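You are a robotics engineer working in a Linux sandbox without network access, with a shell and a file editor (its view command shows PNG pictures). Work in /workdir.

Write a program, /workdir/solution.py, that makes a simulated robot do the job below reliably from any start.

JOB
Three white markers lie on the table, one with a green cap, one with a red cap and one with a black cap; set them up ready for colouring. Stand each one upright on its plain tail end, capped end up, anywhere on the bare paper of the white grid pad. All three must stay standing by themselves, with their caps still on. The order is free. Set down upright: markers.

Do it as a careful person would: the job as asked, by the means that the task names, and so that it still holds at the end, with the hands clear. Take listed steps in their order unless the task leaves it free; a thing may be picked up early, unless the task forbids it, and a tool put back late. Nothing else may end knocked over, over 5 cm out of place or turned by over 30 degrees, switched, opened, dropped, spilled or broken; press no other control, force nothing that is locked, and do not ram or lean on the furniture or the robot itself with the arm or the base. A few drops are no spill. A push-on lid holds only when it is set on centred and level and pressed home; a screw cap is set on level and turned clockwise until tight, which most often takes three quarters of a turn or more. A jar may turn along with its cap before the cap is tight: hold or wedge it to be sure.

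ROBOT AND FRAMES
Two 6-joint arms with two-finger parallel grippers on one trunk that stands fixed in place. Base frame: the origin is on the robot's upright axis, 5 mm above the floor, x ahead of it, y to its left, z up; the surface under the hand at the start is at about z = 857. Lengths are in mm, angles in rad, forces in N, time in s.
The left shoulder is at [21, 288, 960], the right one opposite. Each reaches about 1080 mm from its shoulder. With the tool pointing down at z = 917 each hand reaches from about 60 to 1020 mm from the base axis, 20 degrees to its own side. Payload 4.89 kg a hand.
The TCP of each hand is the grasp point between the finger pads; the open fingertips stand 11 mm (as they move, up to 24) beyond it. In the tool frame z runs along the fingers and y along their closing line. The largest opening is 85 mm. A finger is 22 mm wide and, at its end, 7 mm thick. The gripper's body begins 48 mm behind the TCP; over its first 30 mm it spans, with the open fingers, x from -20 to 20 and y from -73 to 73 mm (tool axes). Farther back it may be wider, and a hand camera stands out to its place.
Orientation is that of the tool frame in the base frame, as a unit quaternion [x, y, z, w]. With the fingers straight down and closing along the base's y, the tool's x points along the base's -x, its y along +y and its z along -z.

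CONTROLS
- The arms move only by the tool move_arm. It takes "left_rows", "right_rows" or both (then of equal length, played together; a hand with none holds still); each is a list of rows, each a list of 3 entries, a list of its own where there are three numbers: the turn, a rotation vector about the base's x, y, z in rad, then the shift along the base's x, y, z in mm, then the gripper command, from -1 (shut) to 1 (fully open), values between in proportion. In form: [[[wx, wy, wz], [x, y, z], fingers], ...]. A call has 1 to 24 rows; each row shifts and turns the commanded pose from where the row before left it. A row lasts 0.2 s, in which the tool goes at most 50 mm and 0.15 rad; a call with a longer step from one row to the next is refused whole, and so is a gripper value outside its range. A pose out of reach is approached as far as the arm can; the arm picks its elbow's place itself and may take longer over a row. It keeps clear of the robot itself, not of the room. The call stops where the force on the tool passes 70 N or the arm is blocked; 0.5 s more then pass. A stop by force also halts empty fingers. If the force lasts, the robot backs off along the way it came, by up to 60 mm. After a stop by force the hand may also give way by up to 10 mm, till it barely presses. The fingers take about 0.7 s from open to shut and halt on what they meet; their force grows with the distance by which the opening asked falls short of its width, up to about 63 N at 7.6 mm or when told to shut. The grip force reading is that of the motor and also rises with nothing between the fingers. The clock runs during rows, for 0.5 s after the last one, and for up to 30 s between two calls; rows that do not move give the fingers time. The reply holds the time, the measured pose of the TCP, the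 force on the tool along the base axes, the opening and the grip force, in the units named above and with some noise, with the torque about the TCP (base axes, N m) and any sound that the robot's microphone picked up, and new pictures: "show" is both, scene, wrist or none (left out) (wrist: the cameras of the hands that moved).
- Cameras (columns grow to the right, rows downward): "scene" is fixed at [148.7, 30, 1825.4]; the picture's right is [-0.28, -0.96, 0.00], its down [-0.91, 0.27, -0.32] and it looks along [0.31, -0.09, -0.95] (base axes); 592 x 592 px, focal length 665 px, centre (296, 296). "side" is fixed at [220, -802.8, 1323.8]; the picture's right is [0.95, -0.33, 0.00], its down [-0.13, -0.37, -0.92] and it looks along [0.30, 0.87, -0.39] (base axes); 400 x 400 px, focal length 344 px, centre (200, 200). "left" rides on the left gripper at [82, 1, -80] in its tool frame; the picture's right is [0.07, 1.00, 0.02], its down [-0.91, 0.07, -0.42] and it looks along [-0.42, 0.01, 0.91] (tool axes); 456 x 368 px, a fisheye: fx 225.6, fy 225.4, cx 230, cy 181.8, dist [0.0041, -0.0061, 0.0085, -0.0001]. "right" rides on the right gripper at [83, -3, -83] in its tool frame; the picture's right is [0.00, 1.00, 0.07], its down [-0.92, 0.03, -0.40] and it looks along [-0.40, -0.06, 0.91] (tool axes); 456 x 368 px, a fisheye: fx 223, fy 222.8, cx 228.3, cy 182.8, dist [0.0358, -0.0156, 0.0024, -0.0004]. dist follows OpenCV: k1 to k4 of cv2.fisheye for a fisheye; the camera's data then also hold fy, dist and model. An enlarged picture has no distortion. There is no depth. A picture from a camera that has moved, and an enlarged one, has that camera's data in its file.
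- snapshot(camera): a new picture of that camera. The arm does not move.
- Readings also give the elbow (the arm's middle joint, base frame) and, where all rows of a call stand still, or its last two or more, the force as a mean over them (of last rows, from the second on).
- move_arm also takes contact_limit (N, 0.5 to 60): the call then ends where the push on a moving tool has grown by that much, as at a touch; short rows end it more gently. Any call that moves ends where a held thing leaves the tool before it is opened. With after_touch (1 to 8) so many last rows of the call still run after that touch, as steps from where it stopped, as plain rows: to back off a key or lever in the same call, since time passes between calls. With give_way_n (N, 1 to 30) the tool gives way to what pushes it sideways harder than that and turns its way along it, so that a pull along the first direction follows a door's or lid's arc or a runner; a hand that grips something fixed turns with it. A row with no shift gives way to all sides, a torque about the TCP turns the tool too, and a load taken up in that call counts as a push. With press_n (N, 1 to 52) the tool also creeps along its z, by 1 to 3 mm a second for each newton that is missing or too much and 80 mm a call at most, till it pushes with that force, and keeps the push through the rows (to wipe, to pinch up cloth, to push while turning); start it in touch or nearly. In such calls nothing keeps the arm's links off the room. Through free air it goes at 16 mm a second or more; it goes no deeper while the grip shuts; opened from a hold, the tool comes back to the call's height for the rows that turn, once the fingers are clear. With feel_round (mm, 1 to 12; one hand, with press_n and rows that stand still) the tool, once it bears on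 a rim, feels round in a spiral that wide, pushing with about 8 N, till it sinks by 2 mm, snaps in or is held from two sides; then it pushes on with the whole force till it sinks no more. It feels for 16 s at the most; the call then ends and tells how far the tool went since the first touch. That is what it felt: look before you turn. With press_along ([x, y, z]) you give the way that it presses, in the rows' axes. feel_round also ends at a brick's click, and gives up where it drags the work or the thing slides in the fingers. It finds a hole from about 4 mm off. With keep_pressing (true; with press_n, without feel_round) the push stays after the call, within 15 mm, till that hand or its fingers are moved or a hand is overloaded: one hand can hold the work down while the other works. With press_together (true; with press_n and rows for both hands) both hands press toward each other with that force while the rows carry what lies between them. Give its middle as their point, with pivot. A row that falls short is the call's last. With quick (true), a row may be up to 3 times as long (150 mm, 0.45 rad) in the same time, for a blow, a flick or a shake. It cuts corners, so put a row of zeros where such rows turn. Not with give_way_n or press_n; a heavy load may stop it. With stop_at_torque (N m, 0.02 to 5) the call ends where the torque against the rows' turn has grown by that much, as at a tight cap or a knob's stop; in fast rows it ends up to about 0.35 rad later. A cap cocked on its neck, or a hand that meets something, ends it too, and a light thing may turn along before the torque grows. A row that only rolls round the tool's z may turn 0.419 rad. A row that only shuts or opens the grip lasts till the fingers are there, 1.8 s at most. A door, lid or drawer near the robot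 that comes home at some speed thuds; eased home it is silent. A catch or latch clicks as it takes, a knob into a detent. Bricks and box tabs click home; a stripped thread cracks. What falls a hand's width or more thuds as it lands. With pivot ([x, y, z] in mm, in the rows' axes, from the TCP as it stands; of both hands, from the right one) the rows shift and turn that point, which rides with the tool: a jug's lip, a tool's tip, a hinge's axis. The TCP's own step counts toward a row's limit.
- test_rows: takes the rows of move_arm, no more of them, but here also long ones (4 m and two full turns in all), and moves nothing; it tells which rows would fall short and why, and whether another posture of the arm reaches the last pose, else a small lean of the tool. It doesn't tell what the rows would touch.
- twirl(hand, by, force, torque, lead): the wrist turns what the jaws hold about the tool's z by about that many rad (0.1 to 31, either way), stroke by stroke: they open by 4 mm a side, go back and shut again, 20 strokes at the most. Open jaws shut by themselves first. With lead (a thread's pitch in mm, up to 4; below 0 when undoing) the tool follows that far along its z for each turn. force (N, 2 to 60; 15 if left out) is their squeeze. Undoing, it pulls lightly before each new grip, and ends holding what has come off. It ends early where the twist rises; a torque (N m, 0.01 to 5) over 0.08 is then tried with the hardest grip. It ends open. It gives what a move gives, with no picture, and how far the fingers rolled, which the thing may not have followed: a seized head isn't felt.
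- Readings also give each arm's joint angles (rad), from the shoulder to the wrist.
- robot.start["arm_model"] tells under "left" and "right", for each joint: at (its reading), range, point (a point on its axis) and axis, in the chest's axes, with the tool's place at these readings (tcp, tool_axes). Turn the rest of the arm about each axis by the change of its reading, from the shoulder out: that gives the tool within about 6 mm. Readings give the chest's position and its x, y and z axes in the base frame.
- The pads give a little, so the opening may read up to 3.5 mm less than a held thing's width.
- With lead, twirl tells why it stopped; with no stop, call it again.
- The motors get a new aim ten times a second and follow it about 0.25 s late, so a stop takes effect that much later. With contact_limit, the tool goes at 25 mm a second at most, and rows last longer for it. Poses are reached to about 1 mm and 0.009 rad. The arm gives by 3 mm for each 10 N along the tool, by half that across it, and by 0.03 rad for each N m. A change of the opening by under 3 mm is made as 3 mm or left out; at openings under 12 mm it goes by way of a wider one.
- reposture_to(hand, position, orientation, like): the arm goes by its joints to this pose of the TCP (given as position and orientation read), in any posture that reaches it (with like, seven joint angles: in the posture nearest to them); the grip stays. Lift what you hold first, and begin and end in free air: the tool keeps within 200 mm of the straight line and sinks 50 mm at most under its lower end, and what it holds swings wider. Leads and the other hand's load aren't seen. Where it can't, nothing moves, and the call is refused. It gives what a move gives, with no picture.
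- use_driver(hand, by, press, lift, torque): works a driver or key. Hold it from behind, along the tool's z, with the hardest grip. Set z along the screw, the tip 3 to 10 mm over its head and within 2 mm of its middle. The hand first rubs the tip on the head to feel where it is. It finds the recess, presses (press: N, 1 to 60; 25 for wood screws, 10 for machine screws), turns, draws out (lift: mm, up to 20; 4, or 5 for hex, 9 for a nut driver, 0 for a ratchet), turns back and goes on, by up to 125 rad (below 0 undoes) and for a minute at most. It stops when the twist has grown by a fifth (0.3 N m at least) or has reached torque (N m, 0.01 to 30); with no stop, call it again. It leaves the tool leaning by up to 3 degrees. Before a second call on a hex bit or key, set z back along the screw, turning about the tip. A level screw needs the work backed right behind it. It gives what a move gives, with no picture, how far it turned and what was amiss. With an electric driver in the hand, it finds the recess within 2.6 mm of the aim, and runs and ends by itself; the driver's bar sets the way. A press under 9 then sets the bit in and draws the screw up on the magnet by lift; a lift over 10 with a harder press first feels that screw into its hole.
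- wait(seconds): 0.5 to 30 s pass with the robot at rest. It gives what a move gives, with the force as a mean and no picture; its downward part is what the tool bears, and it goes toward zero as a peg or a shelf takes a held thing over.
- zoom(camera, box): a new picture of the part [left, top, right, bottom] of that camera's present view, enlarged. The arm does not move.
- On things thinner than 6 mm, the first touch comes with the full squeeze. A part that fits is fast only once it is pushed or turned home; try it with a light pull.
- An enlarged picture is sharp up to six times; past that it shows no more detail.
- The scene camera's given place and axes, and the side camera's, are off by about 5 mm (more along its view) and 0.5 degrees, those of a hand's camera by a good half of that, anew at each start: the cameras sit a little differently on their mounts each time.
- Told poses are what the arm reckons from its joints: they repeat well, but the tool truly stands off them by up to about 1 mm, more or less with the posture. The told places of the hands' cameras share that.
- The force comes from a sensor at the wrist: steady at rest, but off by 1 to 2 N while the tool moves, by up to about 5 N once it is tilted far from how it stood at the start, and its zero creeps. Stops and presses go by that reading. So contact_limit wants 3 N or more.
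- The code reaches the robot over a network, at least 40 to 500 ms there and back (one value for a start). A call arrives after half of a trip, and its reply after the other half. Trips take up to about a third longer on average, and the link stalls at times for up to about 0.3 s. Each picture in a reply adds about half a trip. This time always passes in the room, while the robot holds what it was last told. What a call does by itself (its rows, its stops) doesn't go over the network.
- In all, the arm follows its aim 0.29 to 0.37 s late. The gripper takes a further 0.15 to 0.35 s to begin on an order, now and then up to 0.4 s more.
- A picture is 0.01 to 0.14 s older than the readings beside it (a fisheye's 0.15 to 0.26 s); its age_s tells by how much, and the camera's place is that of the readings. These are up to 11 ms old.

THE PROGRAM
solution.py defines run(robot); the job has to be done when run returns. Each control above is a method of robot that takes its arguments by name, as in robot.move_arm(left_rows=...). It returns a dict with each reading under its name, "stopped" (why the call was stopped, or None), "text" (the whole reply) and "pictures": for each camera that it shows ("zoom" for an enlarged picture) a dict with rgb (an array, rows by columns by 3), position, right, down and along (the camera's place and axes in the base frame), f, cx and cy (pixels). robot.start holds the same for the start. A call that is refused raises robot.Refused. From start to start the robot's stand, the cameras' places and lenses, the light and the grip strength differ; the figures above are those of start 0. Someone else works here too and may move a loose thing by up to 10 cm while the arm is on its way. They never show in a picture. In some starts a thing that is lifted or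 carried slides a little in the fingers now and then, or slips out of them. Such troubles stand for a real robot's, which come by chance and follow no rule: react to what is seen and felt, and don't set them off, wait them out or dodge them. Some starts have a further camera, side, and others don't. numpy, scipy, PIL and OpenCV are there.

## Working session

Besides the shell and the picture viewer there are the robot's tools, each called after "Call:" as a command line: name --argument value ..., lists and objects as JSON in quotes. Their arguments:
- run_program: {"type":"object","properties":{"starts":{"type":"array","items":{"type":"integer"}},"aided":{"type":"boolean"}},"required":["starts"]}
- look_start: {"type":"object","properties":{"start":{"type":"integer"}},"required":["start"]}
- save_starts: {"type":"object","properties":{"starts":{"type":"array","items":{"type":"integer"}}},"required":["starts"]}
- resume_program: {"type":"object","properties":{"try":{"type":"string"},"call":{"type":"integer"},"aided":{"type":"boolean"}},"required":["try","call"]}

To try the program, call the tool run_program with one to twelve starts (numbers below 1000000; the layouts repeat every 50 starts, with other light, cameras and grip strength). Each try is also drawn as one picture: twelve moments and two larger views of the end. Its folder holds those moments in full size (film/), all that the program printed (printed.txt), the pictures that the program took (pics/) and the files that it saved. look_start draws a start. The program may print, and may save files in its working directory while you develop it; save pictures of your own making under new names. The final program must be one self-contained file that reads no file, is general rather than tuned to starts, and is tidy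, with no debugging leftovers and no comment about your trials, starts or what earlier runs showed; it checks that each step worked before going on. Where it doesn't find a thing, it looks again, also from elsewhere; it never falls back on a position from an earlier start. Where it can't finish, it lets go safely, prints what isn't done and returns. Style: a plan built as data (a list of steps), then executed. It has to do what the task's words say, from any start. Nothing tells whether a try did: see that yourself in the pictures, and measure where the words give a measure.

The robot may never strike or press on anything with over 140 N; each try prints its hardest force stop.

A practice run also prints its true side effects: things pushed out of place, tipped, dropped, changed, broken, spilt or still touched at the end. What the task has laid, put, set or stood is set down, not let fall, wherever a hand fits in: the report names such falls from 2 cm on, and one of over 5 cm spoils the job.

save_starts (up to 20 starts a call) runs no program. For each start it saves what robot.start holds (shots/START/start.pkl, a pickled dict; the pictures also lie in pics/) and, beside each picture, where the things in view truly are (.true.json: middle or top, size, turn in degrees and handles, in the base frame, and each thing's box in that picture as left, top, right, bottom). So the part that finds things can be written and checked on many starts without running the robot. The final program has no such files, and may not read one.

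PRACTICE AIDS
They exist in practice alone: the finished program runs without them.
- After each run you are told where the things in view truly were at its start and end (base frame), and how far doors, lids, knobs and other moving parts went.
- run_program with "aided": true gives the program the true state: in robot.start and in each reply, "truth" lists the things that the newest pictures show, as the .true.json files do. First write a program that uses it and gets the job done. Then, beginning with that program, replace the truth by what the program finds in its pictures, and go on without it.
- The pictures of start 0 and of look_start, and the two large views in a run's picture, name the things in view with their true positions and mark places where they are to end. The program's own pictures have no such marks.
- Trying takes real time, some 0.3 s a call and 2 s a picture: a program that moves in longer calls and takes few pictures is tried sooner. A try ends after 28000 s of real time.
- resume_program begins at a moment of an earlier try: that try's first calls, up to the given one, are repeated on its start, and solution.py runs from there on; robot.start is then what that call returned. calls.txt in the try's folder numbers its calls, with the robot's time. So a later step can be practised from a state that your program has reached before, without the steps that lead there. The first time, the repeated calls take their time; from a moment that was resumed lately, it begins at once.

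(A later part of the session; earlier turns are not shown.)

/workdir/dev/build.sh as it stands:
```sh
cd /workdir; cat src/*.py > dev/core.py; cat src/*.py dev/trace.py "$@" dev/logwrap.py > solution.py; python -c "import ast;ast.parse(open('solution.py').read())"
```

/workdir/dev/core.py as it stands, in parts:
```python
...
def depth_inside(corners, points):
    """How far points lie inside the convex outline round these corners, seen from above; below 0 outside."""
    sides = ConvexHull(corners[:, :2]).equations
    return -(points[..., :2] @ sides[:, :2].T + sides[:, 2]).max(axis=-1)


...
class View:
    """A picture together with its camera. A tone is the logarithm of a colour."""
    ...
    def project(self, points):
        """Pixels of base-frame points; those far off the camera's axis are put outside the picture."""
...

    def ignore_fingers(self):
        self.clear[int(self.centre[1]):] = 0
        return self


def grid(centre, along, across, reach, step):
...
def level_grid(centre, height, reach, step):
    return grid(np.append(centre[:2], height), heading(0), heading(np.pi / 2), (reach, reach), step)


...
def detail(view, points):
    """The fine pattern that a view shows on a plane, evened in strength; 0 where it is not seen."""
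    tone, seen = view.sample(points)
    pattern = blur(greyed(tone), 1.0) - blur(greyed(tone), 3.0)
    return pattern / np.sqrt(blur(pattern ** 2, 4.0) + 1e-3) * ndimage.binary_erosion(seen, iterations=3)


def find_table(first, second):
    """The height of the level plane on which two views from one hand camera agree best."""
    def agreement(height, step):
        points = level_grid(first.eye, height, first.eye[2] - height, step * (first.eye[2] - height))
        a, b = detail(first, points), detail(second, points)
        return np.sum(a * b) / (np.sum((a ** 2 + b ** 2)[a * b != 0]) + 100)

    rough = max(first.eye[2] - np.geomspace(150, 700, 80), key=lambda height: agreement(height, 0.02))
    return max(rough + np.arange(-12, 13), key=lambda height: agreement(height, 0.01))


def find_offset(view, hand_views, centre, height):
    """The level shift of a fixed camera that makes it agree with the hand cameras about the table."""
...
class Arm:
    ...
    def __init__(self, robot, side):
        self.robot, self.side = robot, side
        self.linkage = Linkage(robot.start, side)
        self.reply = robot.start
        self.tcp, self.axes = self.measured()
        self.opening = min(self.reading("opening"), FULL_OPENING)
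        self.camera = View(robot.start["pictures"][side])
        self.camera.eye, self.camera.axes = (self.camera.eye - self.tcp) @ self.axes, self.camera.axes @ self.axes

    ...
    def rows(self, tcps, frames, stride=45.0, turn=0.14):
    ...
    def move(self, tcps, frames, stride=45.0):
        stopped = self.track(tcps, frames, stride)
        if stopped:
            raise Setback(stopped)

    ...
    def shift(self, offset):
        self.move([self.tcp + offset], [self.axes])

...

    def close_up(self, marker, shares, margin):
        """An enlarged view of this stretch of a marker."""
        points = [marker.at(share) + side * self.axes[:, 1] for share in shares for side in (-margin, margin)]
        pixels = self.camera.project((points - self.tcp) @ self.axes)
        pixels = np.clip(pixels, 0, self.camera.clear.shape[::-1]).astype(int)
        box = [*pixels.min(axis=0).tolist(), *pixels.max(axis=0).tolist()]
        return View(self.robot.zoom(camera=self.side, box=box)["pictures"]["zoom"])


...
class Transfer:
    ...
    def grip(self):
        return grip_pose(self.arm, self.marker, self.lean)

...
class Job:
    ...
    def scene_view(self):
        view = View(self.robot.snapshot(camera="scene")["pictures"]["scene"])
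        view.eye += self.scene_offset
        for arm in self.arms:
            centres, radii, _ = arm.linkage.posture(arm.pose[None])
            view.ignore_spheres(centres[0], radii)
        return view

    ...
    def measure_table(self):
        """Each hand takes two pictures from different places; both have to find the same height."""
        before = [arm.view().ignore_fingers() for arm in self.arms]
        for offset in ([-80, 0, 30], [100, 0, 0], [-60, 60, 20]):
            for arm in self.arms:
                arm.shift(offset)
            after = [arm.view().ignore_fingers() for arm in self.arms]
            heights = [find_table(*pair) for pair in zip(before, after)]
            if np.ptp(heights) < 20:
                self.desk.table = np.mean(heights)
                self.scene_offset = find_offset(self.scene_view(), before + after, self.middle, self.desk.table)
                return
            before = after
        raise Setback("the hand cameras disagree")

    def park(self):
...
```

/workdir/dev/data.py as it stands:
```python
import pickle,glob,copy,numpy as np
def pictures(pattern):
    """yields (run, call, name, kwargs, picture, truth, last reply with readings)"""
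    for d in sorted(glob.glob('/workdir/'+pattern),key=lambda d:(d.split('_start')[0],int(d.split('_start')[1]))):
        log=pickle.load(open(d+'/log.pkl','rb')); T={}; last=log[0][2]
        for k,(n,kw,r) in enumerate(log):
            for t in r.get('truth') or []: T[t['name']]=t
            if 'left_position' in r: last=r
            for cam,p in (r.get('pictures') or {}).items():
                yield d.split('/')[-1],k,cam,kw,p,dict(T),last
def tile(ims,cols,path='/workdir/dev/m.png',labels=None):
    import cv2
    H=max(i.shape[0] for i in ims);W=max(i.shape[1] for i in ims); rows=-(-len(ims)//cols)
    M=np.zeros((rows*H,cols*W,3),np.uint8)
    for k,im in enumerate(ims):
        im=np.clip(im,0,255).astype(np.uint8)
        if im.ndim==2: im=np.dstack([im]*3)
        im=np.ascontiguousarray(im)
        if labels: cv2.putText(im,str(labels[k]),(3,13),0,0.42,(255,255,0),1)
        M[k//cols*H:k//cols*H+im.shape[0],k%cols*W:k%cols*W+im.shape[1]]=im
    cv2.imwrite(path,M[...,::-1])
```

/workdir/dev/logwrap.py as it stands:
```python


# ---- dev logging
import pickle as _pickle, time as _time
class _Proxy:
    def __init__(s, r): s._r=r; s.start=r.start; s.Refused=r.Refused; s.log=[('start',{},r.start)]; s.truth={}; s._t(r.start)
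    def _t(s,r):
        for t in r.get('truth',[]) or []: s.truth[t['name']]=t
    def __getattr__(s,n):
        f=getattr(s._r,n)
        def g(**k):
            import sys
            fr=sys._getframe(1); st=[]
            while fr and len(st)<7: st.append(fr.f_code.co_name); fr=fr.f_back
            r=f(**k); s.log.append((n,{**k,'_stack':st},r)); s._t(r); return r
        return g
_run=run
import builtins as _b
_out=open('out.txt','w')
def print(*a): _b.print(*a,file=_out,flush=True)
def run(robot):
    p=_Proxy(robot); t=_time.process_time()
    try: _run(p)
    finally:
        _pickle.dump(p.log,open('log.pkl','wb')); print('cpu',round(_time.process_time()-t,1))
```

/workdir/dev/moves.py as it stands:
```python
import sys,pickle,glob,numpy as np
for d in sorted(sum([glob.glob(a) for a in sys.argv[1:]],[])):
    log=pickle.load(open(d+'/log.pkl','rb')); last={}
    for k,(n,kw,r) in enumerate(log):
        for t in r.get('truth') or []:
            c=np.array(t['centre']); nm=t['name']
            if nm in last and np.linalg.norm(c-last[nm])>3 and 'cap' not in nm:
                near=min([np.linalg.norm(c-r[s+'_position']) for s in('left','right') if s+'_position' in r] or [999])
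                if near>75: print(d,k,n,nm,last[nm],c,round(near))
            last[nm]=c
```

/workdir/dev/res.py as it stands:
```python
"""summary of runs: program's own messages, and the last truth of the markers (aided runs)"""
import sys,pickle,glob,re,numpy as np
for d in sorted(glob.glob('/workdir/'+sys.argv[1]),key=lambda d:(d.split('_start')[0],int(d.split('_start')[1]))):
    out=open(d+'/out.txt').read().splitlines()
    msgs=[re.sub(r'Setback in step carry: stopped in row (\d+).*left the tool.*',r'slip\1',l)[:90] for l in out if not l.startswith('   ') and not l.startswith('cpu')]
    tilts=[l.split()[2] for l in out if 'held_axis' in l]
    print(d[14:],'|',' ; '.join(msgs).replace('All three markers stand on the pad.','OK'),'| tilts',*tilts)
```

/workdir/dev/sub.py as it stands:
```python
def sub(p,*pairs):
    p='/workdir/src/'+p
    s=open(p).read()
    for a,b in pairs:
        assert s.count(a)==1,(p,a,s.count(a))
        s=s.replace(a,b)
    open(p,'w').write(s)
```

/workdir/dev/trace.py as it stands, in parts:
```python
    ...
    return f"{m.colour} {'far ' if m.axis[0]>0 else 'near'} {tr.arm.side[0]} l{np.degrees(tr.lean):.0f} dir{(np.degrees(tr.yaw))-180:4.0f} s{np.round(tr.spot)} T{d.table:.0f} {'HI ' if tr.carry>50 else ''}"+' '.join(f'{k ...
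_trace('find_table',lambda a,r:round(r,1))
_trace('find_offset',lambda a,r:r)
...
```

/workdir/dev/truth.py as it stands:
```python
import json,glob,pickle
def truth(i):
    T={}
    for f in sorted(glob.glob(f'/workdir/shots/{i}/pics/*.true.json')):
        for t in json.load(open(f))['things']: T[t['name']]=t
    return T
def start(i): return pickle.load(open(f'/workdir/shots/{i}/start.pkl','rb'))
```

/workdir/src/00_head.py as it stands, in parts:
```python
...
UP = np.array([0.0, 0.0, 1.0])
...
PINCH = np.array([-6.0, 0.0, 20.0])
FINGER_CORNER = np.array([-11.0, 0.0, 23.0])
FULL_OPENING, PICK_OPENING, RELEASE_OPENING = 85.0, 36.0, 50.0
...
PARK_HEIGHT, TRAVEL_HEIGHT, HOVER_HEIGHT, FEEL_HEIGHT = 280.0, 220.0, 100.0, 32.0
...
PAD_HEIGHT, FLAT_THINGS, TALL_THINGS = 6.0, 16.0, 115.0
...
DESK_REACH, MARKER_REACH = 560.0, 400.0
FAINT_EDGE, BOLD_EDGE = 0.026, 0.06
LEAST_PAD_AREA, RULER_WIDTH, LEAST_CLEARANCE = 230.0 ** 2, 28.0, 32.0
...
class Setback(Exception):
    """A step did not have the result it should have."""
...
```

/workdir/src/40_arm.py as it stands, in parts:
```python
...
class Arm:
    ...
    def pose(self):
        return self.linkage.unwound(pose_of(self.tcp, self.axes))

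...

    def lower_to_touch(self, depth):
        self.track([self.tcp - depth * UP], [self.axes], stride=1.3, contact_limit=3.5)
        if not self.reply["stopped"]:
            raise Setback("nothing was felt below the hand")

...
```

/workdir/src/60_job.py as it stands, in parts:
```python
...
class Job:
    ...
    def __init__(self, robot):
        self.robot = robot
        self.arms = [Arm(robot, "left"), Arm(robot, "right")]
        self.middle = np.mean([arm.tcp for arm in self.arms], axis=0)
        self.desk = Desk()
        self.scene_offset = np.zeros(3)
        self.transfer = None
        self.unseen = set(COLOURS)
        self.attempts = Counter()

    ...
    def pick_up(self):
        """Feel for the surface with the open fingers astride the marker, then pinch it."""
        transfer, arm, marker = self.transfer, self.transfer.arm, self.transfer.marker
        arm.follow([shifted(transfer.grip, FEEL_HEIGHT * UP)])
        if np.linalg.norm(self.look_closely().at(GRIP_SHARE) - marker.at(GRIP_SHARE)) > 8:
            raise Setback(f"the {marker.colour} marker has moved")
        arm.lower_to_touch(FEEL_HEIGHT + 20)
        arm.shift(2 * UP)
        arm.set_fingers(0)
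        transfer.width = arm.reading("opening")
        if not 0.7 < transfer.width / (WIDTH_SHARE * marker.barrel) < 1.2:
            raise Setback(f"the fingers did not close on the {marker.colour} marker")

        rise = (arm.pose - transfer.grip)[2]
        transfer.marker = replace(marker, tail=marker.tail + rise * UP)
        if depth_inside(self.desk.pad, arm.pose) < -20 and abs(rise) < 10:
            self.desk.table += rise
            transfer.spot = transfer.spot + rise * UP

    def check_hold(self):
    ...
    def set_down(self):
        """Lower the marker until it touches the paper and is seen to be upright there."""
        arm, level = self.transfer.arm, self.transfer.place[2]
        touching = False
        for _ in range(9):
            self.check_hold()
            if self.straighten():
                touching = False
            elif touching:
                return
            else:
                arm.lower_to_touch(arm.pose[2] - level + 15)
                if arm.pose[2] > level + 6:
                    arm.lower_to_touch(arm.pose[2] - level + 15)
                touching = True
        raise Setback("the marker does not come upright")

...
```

```bash
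cd /workdir && python dev/res.py 'runs/009*'; cat runs/009_start6555/out.txt; python dev/moves.py 'runs/009*'; cd dev; python - <<'E'
from data import *
ims=[];lab=[]
for run,k,cam,kw,p,T,last in pictures('runs/009_start6555'):
    if k<12 and k>0 or cam=='scene': ims.append(p['rgb']); lab.append(f"{k} {cam} {np.round(p['position'])}")
tile(ims[:6],3,labels=lab)
E
```

```text
009_start28 | slip1 ; slip5 ; OK | tilts 1.4 1.5 0.7 0.3 1.0 1.6
009_start38 | OK | tilts 0.3 1.2 0.5 0.3 0.8 1.0
009_start1050 | slip5 ; OK | tilts 2.2 1.4 4.0 0.8 0.3 1.7 1.4
009_start2151 | OK | tilts 1.7 2.0 1.6 1.2 1.0 1.0
009_start3202 | OK | tilts 1.3 1.1 0.7 0.8 1.1 1.0
009_start4353 | OK | tilts 1.7 1.2 1.6 1.8 0.7 0.2
009_start5404 | slip16 ; OK | tilts 1.9 2.3 0.8 0.8 1.7 1.3
009_start6555 | Setback in step measure_table: the hand cameras disagree ; Setback in step measure_table: the hand cameras disagree ; Setback in step measure_table: the hand cameras disagree ; Not done: the green marker could not be seen; the red marker could not be seen; the black  | tilts
    find_table 326.6
    find_table 757.4
    find_table 356.7
    find_table 756.9
    find_table 356.7
    find_table 759.6
Setback in step measure_table: the hand cameras disagree
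    find_table 376.1
    find_table 757.4
    find_table 429.7
    find_table 757.0
    find_table 406.6
    find_table 761.5
Setback in step measure_table: the hand cameras disagree
    find_table 428.5
    find_table 757.4
    find_table 986.5
    find_table 756.3
    find_table 456.7
    find_table 756.5
Setback in step measure_table: the hand cameras disagree
Not done: the green marker could not be seen; the red marker could not be seen; the black marker could not be seen
cpu 7.1
runs/009_start28 21 move_arm green marker [512.  -4. 852.] [584.   4. 795.] 147
runs/009_start28 22 move_arm green marker [584.   4. 795.] [584.   0. 795.] 147
runs/009_start5404 43 move_arm green marker [358. 127. 780.] [392. 117. 780.] 92
```

View /workdir/dev/m.png

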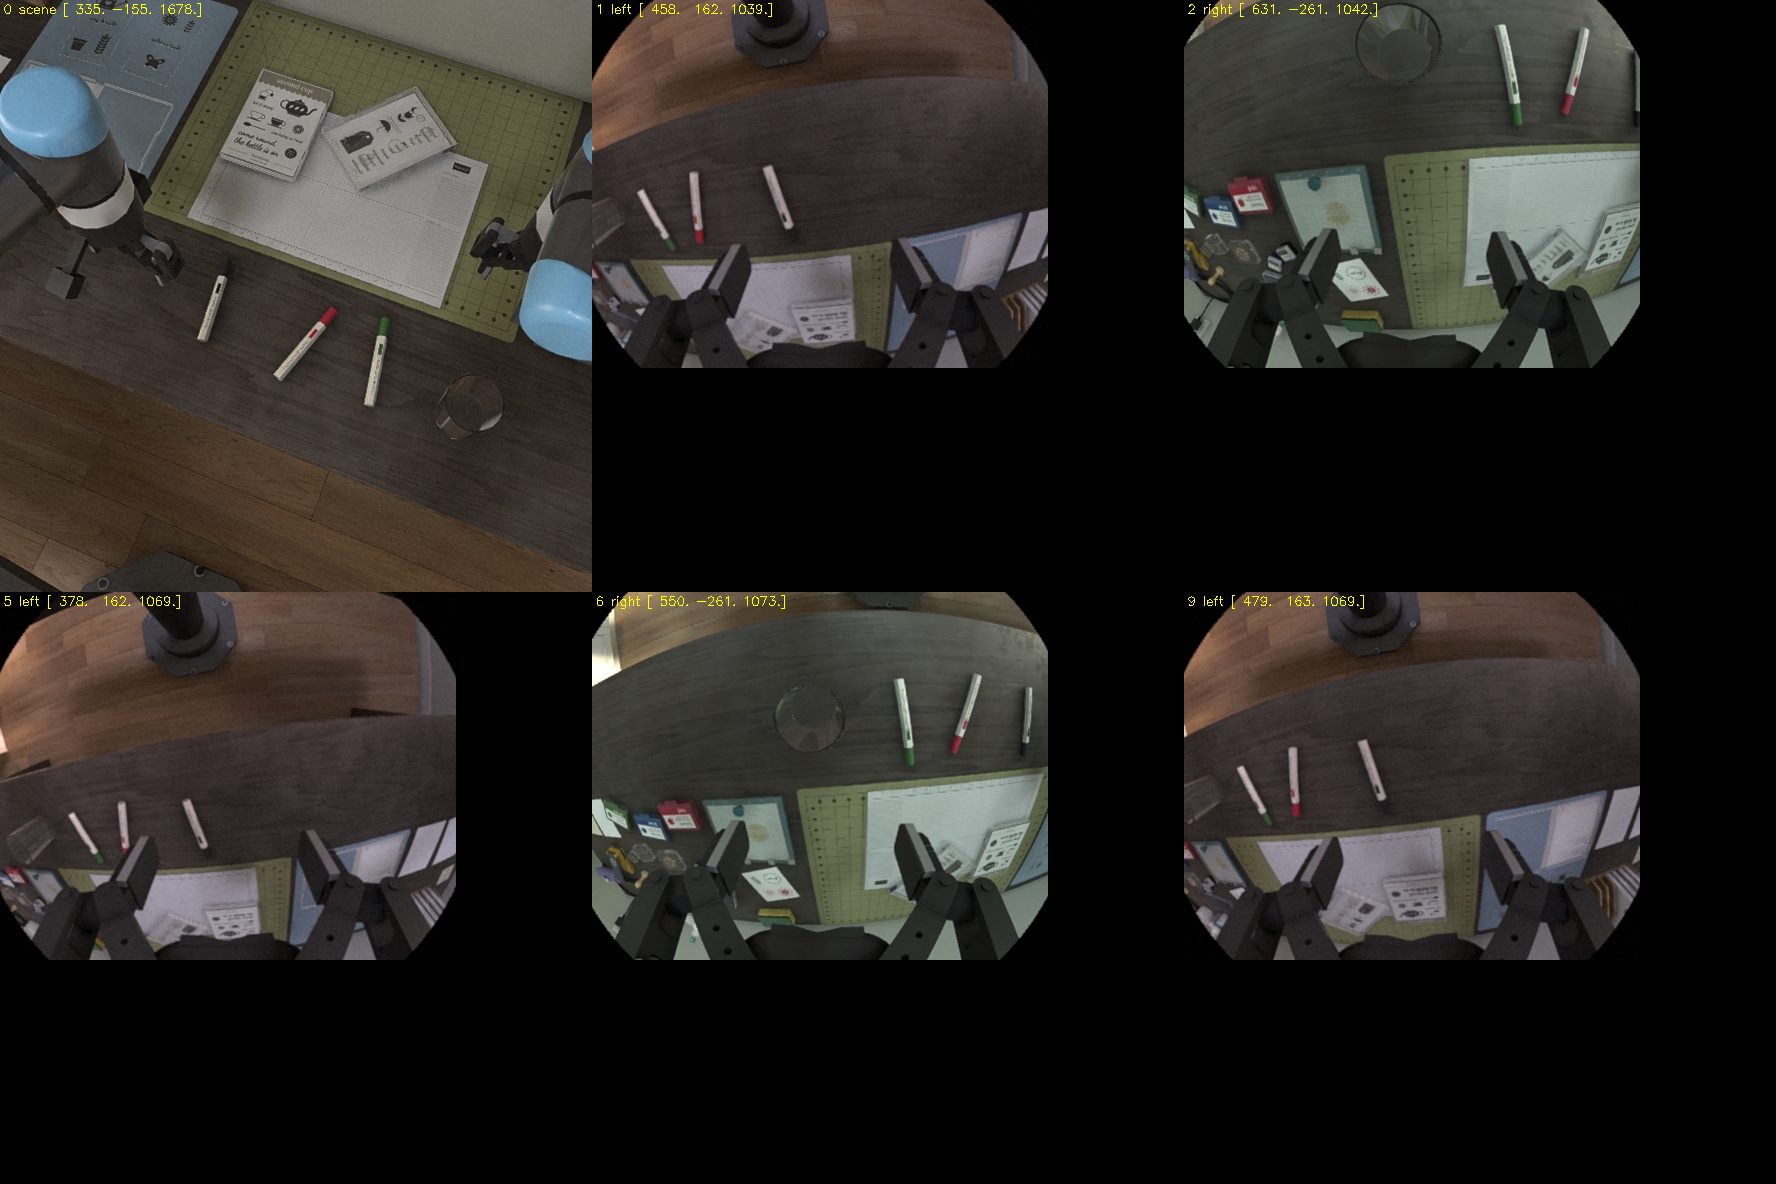

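```bash
cd /workdir/dev && cat > t3.py <<'E'
import sys,glob,pickle
from core import *
def agreement(first,second,height,step):
    points = level_grid(first.eye, height, first.eye[2] - height, step * (first.eye[2] - height))
    a, b = detail(first, points), detail(second, points)
    return np.sum(a * b) / (np.sum((a ** 2 + b ** 2)[a * b != 0]) + 100)
for d in sorted(glob.glob('/workdir/'+sys.argv[1])):
    log=pickle.load(open(d+'/log.pkl','rb')); T={t['name']:t for t in log[0][2]['truth']}
    g=T['green marker']; table=g['centre'][2]-g['size'][0]/2
    V={'left':[],'right':[]}; last=log[0][2]; rows=[]
    for n,kw,r in log[1:]:
        if 'left_position' in r: last=r
        if n=='snapshot' and 'measure_table' in kw['_stack'] and kw['camera']!='scene':
            s=kw['camera']; v=View(r['pictures'][s]); R=Rotation.from_quat(last[s+'_orientation']).as_matrix()
            row=v.project(last[s+'_position']+np.array([[11,45,12],[11,-45,12]])@R.T)[:,1].min(); rows.append(int(row))
            v.clear[int(row)-12:]=0
            V[s].append(v)
    out=[]
    for s in V:
      for a,b in list(zip(V[s],V[s][1:]))[:3]:
        hs=a.eye[2]-np.geomspace(150,700,80); sc=np.array([agreement(a,b,h,.02) for h in hs]); k=sc.argmax()
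        out.append(f"{s[0]} {hs[k]-table:5.0f} {sc[k]:.2f}/{sc[np.abs(hs-table)>40].max():.2f}")
    print(d[14:],rows[:2],'eye',[int(V[s][0].eye[2]-table) for s in V],*out,sep=' | ')
E
python t3.py 'runs/00[789]*'; python - <<'E'
import sys; sys.path.insert(0,'/workdir/dev')
from truth import *
for i in (0,1,2,3,4,5):
    T=truth(i); print(i,[T[n]['centre'] for n in ('green marker','red marker','black marker','grid paper pad')],T['grid paper pad']['yaw'])
E
```

```text
007_start26 | [232, 218] | eye | [350, 290] | l     4 0.46/0.37 | r     5 0.47/0.38
007_start27 | [234, 209] | eye | [345, 351] | l    -1 0.34/0.28 | r    -3 0.26/0.23
008_start28 | [189, 212] | eye | [379, 356] | l     4 0.46/0.40 | r     3 0.45/0.38
008_start29 | [231, 225] | eye | [333, 366] | l     0 0.43/0.34 | r    -1 0.44/0.38
008_start30 | [222, 211] | eye | [345, 277] | l    -1 0.43/0.32 | r    -8 0.46/0.34
008_start32 | [225, 226] | eye | [282, 354] | l    19 0.45/0.36 | r     7 0.46/0.39
008_start33 | [209, 222] | eye | [301, 367] | l    -7 0.43/0.34 | r    -0 0.43/0.37
008_start34 | [208, 211] | eye | [277, 298] | l    -2 0.42/0.25 | r     7 0.38/0.30
008_start35 | [201, 217] | eye | [298, 291] | l     1 0.42/0.26 | r    11 0.45/0.35
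008_start36 | [214, 202] | eye | [283, 320] | l     9 0.46/0.25 | r    -1 0.46/0.40
008_start37 | [209, 211] | eye | [277, 292] | l     8 0.45/0.28 | r     7 0.33/0.23
008_start38 | [243, 202] | eye | [337, 283] | l    10 0.44/0.38 | r     9 0.45/0.40
008_start39 | [222, 221] | eye | [352, 351] | l    -2 0.45/0.37 | r     4 0.44/0.36
009_start1050 | [230, 230] | eye | [353, 375] | l     0 0.45/0.37 | r     1 0.46/0.41
009_start2151 | [233, 219] | eye | [282, 371] | l     3 0.45/0.31 | r     4 0.43/0.37
009_start28 | [189, 212] | eye | [379, 356] | l     4 0.46/0.39 | r    -4 0.45/0.38
009_start3202 | [233, 226] | eye | [351, 314] | l    -3 0.43/0.34 | r    -0 0.45/0.36
009_start38 | [243, 202] | eye | [337, 283] | l    10 0.44/0.37 | r     9 0.44/0.40
009_start4353 | [233, 198] | eye | [327, 307] | l     0 0.46/0.38 | r    -2 0.46/0.36
009_start5404 | [195, 240] | eye | [354, 351] | l     1 0.46/0.40 | r     5 0.45/0.38
009_start6555 | [234, 225] | eye | [282, 285] | l    13 0.13/0.12 | l    -2 0.16/0.09 | l    -9 0.20/0.17 | r     0 0.37/0.24 | r     1 0.38/0.20 | r     7 0.41/0.29
0 [[396.0, -25.0, 864.0], [376.0, -178.0, 864.0], [420.0, 104.0, 864.0], [674.0, -42.0, 862.0]] -96.0
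1 [[442.0, -44.0, 763.0], [485.0, -207.0, 763.0], [427.0, 90.0, 763.0], [739.0, -4.0, 760.0]] -84.0
2 [[480.0, -1.0, 786.0], [488.0, 148.0, 786.0], [461.0, -143.0, 786.0], [756.0, 3.0, 783.0]] -95.0
3 [[367.0, -24.0, 789.0], [368.0, 157.0, 789.0], [395.0, -166.0, 789.0], [668.0, 3.0, 786.0]] -89.0
4 [[357.0, 124.0, 780.0], [363.0, -170.0, 780.0], [357.0, -41.0, 780.0], [608.0, -14.0, 778.0]] -90.0
5 [[613.0, -147.0, 763.0], [590.0, -45.0, 763.0], [589.0, 100.0, 763.0], [838.0, 19.0, 760.0]] -84.0
```

```bash
cd /workdir/dev && python - <<'E'
from sub import sub
sub('20_view.py',("""
    def ignore_fingers(self):
        self.clear[int(self.centre[1]):] = 0
        return self
""",""))
sub('25_desk.py',('''def find_table(first, second):
    """The height of the level plane on which two views from one hand camera agree best."""
    def agreement(height, step):
        points = level_grid(first.eye, height, first.eye[2] - height, step * (first.eye[2] - height))
        a, b = detail(first, points), detail(second, points)
        return np.sum(a * b) / (np.sum((a ** 2 + b ** 2)[a * b != 0]) + 100)

    rough = max(first.eye[2] - np.geomspace(150, 700, 80), key=lambda height: agreement(height, 0.02))
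    return max(rough + np.arange(-12, 13), key=lambda height: agreement(height, 0.01))
''','''def find_table(pairs):
    """The height of the level plane on which these pairs of views agree, or None if there is none."""
    def correlation(first, second, height, step):
        points = level_grid(first.eye, height, first.eye[2] - height, step * (first.eye[2] - height))
        a, b = detail(first, points), detail(second, points)
        return 2 * np.sum(a * b) / (np.sum((a ** 2 + b ** 2)[a * b != 0]) + 100)

    def agreement(height, step=0.02):
        return np.mean([correlation(*pair, height, step) for pair in pairs])

    rough = max(min(first.eye[2] for first, _ in pairs) - np.geomspace(150, 700, 80), key=agreement)
    if agreement(rough) < LEAST_AGREEMENT:
        return None
    return max(rough + np.arange(-16, 17), key=lambda height: agreement(height, 0.01))
'''))
sub('00_head.py',("FAINT_EDGE, BOLD_EDGE","LEAST_AGREEMENT = 0.45\nFAINT_EDGE, BOLD_EDGE"))
sub('40_arm.py',('''    def close_up(''','''    def view_past_fingers(self):
        view = self.view()
        view.clear[int(self.camera.project(OPEN_FINGERTIPS)[:, 1].min()) - 12:] = 0
        return view

    def close_up('''),
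('''        self.opening = min(''','''        self.home = self.tcp
        self.opening = min('''))
sub('00_head.py',("FINGER_CORNER = np.array([-11.0, 0.0, 23.0])","OPEN_FINGERTIPS = np.array([[11.0, 45.0, 12.0], [11.0, -45.0, 12.0]])"))
sub('60_job.py',('''        """Each hand takes two pictures from different places; both have to find the same height."""
        before = [arm.view().ignore_fingers() for arm in self.arms]
        for offset in ([-80, 0, 30], [100, 0, 0], [-60, 60, 20]):
            for arm in self.arms:
                arm.shift(offset)
            after = [arm.view().ignore_fingers() for arm in self.arms]
            heights = [find_table(*pair) for pair in zip(before, after)]
            if np.ptp(heights) < 20:
                self.desk.table = np.mean(heights)
                self.scene_offset = find_offset(self.scene_view(), before + after, self.middle, self.desk.table)
                return
            before = after
        raise Setback("the hand cameras disagree")
''','''        """Find the table's height from pictures that the hands take before and after a short move."""
        before = [arm.view_past_fingers() for arm in self.arms]
        for offset in ([-80, 0, 30], [20, 0, 0], [90, 30, 0]):
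            for arm in self.arms:
                arm.move([arm.home + offset], [arm.axes])
            after = [arm.view_past_fingers() for arm in self.arms]
            self.desk.table = find_table(list(zip(before, after)))
            if self.desk.table is not None:
                self.scene_offset += find_offset(self.scene_view(), before + after, self.middle, self.desk.table)
                return
            before = after
        raise Setback("the table was not found")
'''))
E
sed -i "s/_trace('find_table',lambda a,r:round(r,1))/_trace('find_table',lambda a,r:r)/" trace.py; sh build.sh
cat > t4.py <<'E'
import sys,glob,pickle
from core import *
for d in sorted(glob.glob('/workdir/'+sys.argv[1])):
    log=pickle.load(open(d+'/log.pkl','rb')); T={t['name']:t for t in log[0][2]['truth']}
    g=T['green marker']; table=g['centre'][2]-g['size'][0]/2
    V={'left':[],'right':[]}; last=log[0][2]
    for n,kw,r in log[1:]:
        if 'left_position' in r: last=r
        if n=='snapshot' and 'measure_table' in kw['_stack'] and kw['camera']!='scene':
            s=kw['camera']; v=View(r['pictures'][s]); R=Rotation.from_quat(last[s+'_orientation']).as_matrix()
            v.clear[int(v.project(last[s+'_position']+OPEN_FINGERTIPS@R.T)[:,1].min())-12:]=0
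            V[s].append(v)
    h=find_table([V[s][:2] for s in V]); print(d[23:],h and round(h-table,1),end=' | ')
E
python t4.py 'runs/00[789]*'
```

```text
26 4.1 | 27 -2.3 | 28 0.5 | 29 0.1 | 30 -3.5 | 32 11.6 | 33 -7.4 | 34 0.9 | 35 7.6 | 36 4.2 | 37 5.3 | 38 8.6 | 39 2.1 | 1050 0.1 | 2151 3.8 | 28 1.5 | 3202 1.9 | 38 8.6 | 4353 1.5 | 5404 4.8 | 6555 1.1 | 
```

```bash
cd /workdir/dev && python - <<'E'
from sub import sub
sub('60_job.py',('''        transfer.marker = replace(marker, tail=marker.tail + rise * UP)
        if depth_inside(self.desk.pad, arm.pose) < -20 and abs(rise) < 10:
            self.desk.table += rise
            transfer.spot = transfer.spot + rise * UP
''','''        self.felt_heights.append(self.desk.table + rise)
        self.desk.table = min(self.felt_heights)
        transfer.marker = replace(marker, tail=marker.tail + rise * UP)
        transfer.spot = np.append(transfer.spot[:2], self.desk.table + PAD_HEIGHT)
'''),
("arm.lower_to_touch(FEEL_HEIGHT + 20)","arm.lower_to_touch(transfer.grip[2])"),
('''                arm.lower_to_touch(arm.pose[2] - level + 15)
                if arm.pose[2] > level + 6:
                    arm.lower_to_touch(arm.pose[2] - level + 15)
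''','''                arm.lower_to_touch(level)
                if arm.pose[2] > level + 6:
                    arm.lower_to_touch(level)
'''),
('''        self.transfer = None
        self.unseen''','''        self.felt_heights = []
        self.transfer = None
        self.unseen'''))
sub('40_arm.py',('''    def lower_to_touch(self, depth):
''','''    def lower_to_touch(self, expected_height):
        depth = self.pose[2] - expected_height + 25
'''))
E
sh build.sh; grep -n "find_lying\|choose" ../runs/009_start28/out.txt | head -12
```

```text
5:    find_lying g[379, -5, 790] a-6 L117 s2.62 | r[413, -161, 790] a15 L113 s2.71 | b[376, 165, 790] a-8 L117 s2.50
6:    choose_transfer green far  l l30 dir   0 s[579.  -3. 789.] T783 
7:    find_lying g[378, -4, 790] a-6 L120 s2.57
8:    find_lying g[378, -4, 790] a-6 L120 s2.61
11:    find_lying g[589, 0, 788] a8 L120 s2.25 | r[413, -161, 788] a15 L117 s2.70 | b[376, 166, 788] a-8 L117 s2.50
12:    choose_transfer green far  l l30 dir   0 s[593. -89. 787.] T781 
13:    find_lying g[588, 0, 788] a8 L120 s2.34
14:    find_lying g[589, 2, 788] a7 L120 s2.04
17:    find_lying g[595, -1, 788] a3 L117 s2.23 | r[413, -161, 788] a15 L117 s2.70 | b[376, 166, 788] a-8 L117 s2.51
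18:    choose_transfer green far  r l30 dir   0 s[595.  71. 787.] T781 
19:    find_lying g[595, -6, 788] a5 L120 s2.34
20:    find_lying g[595, -6, 788] a5 L120 s2.31
```

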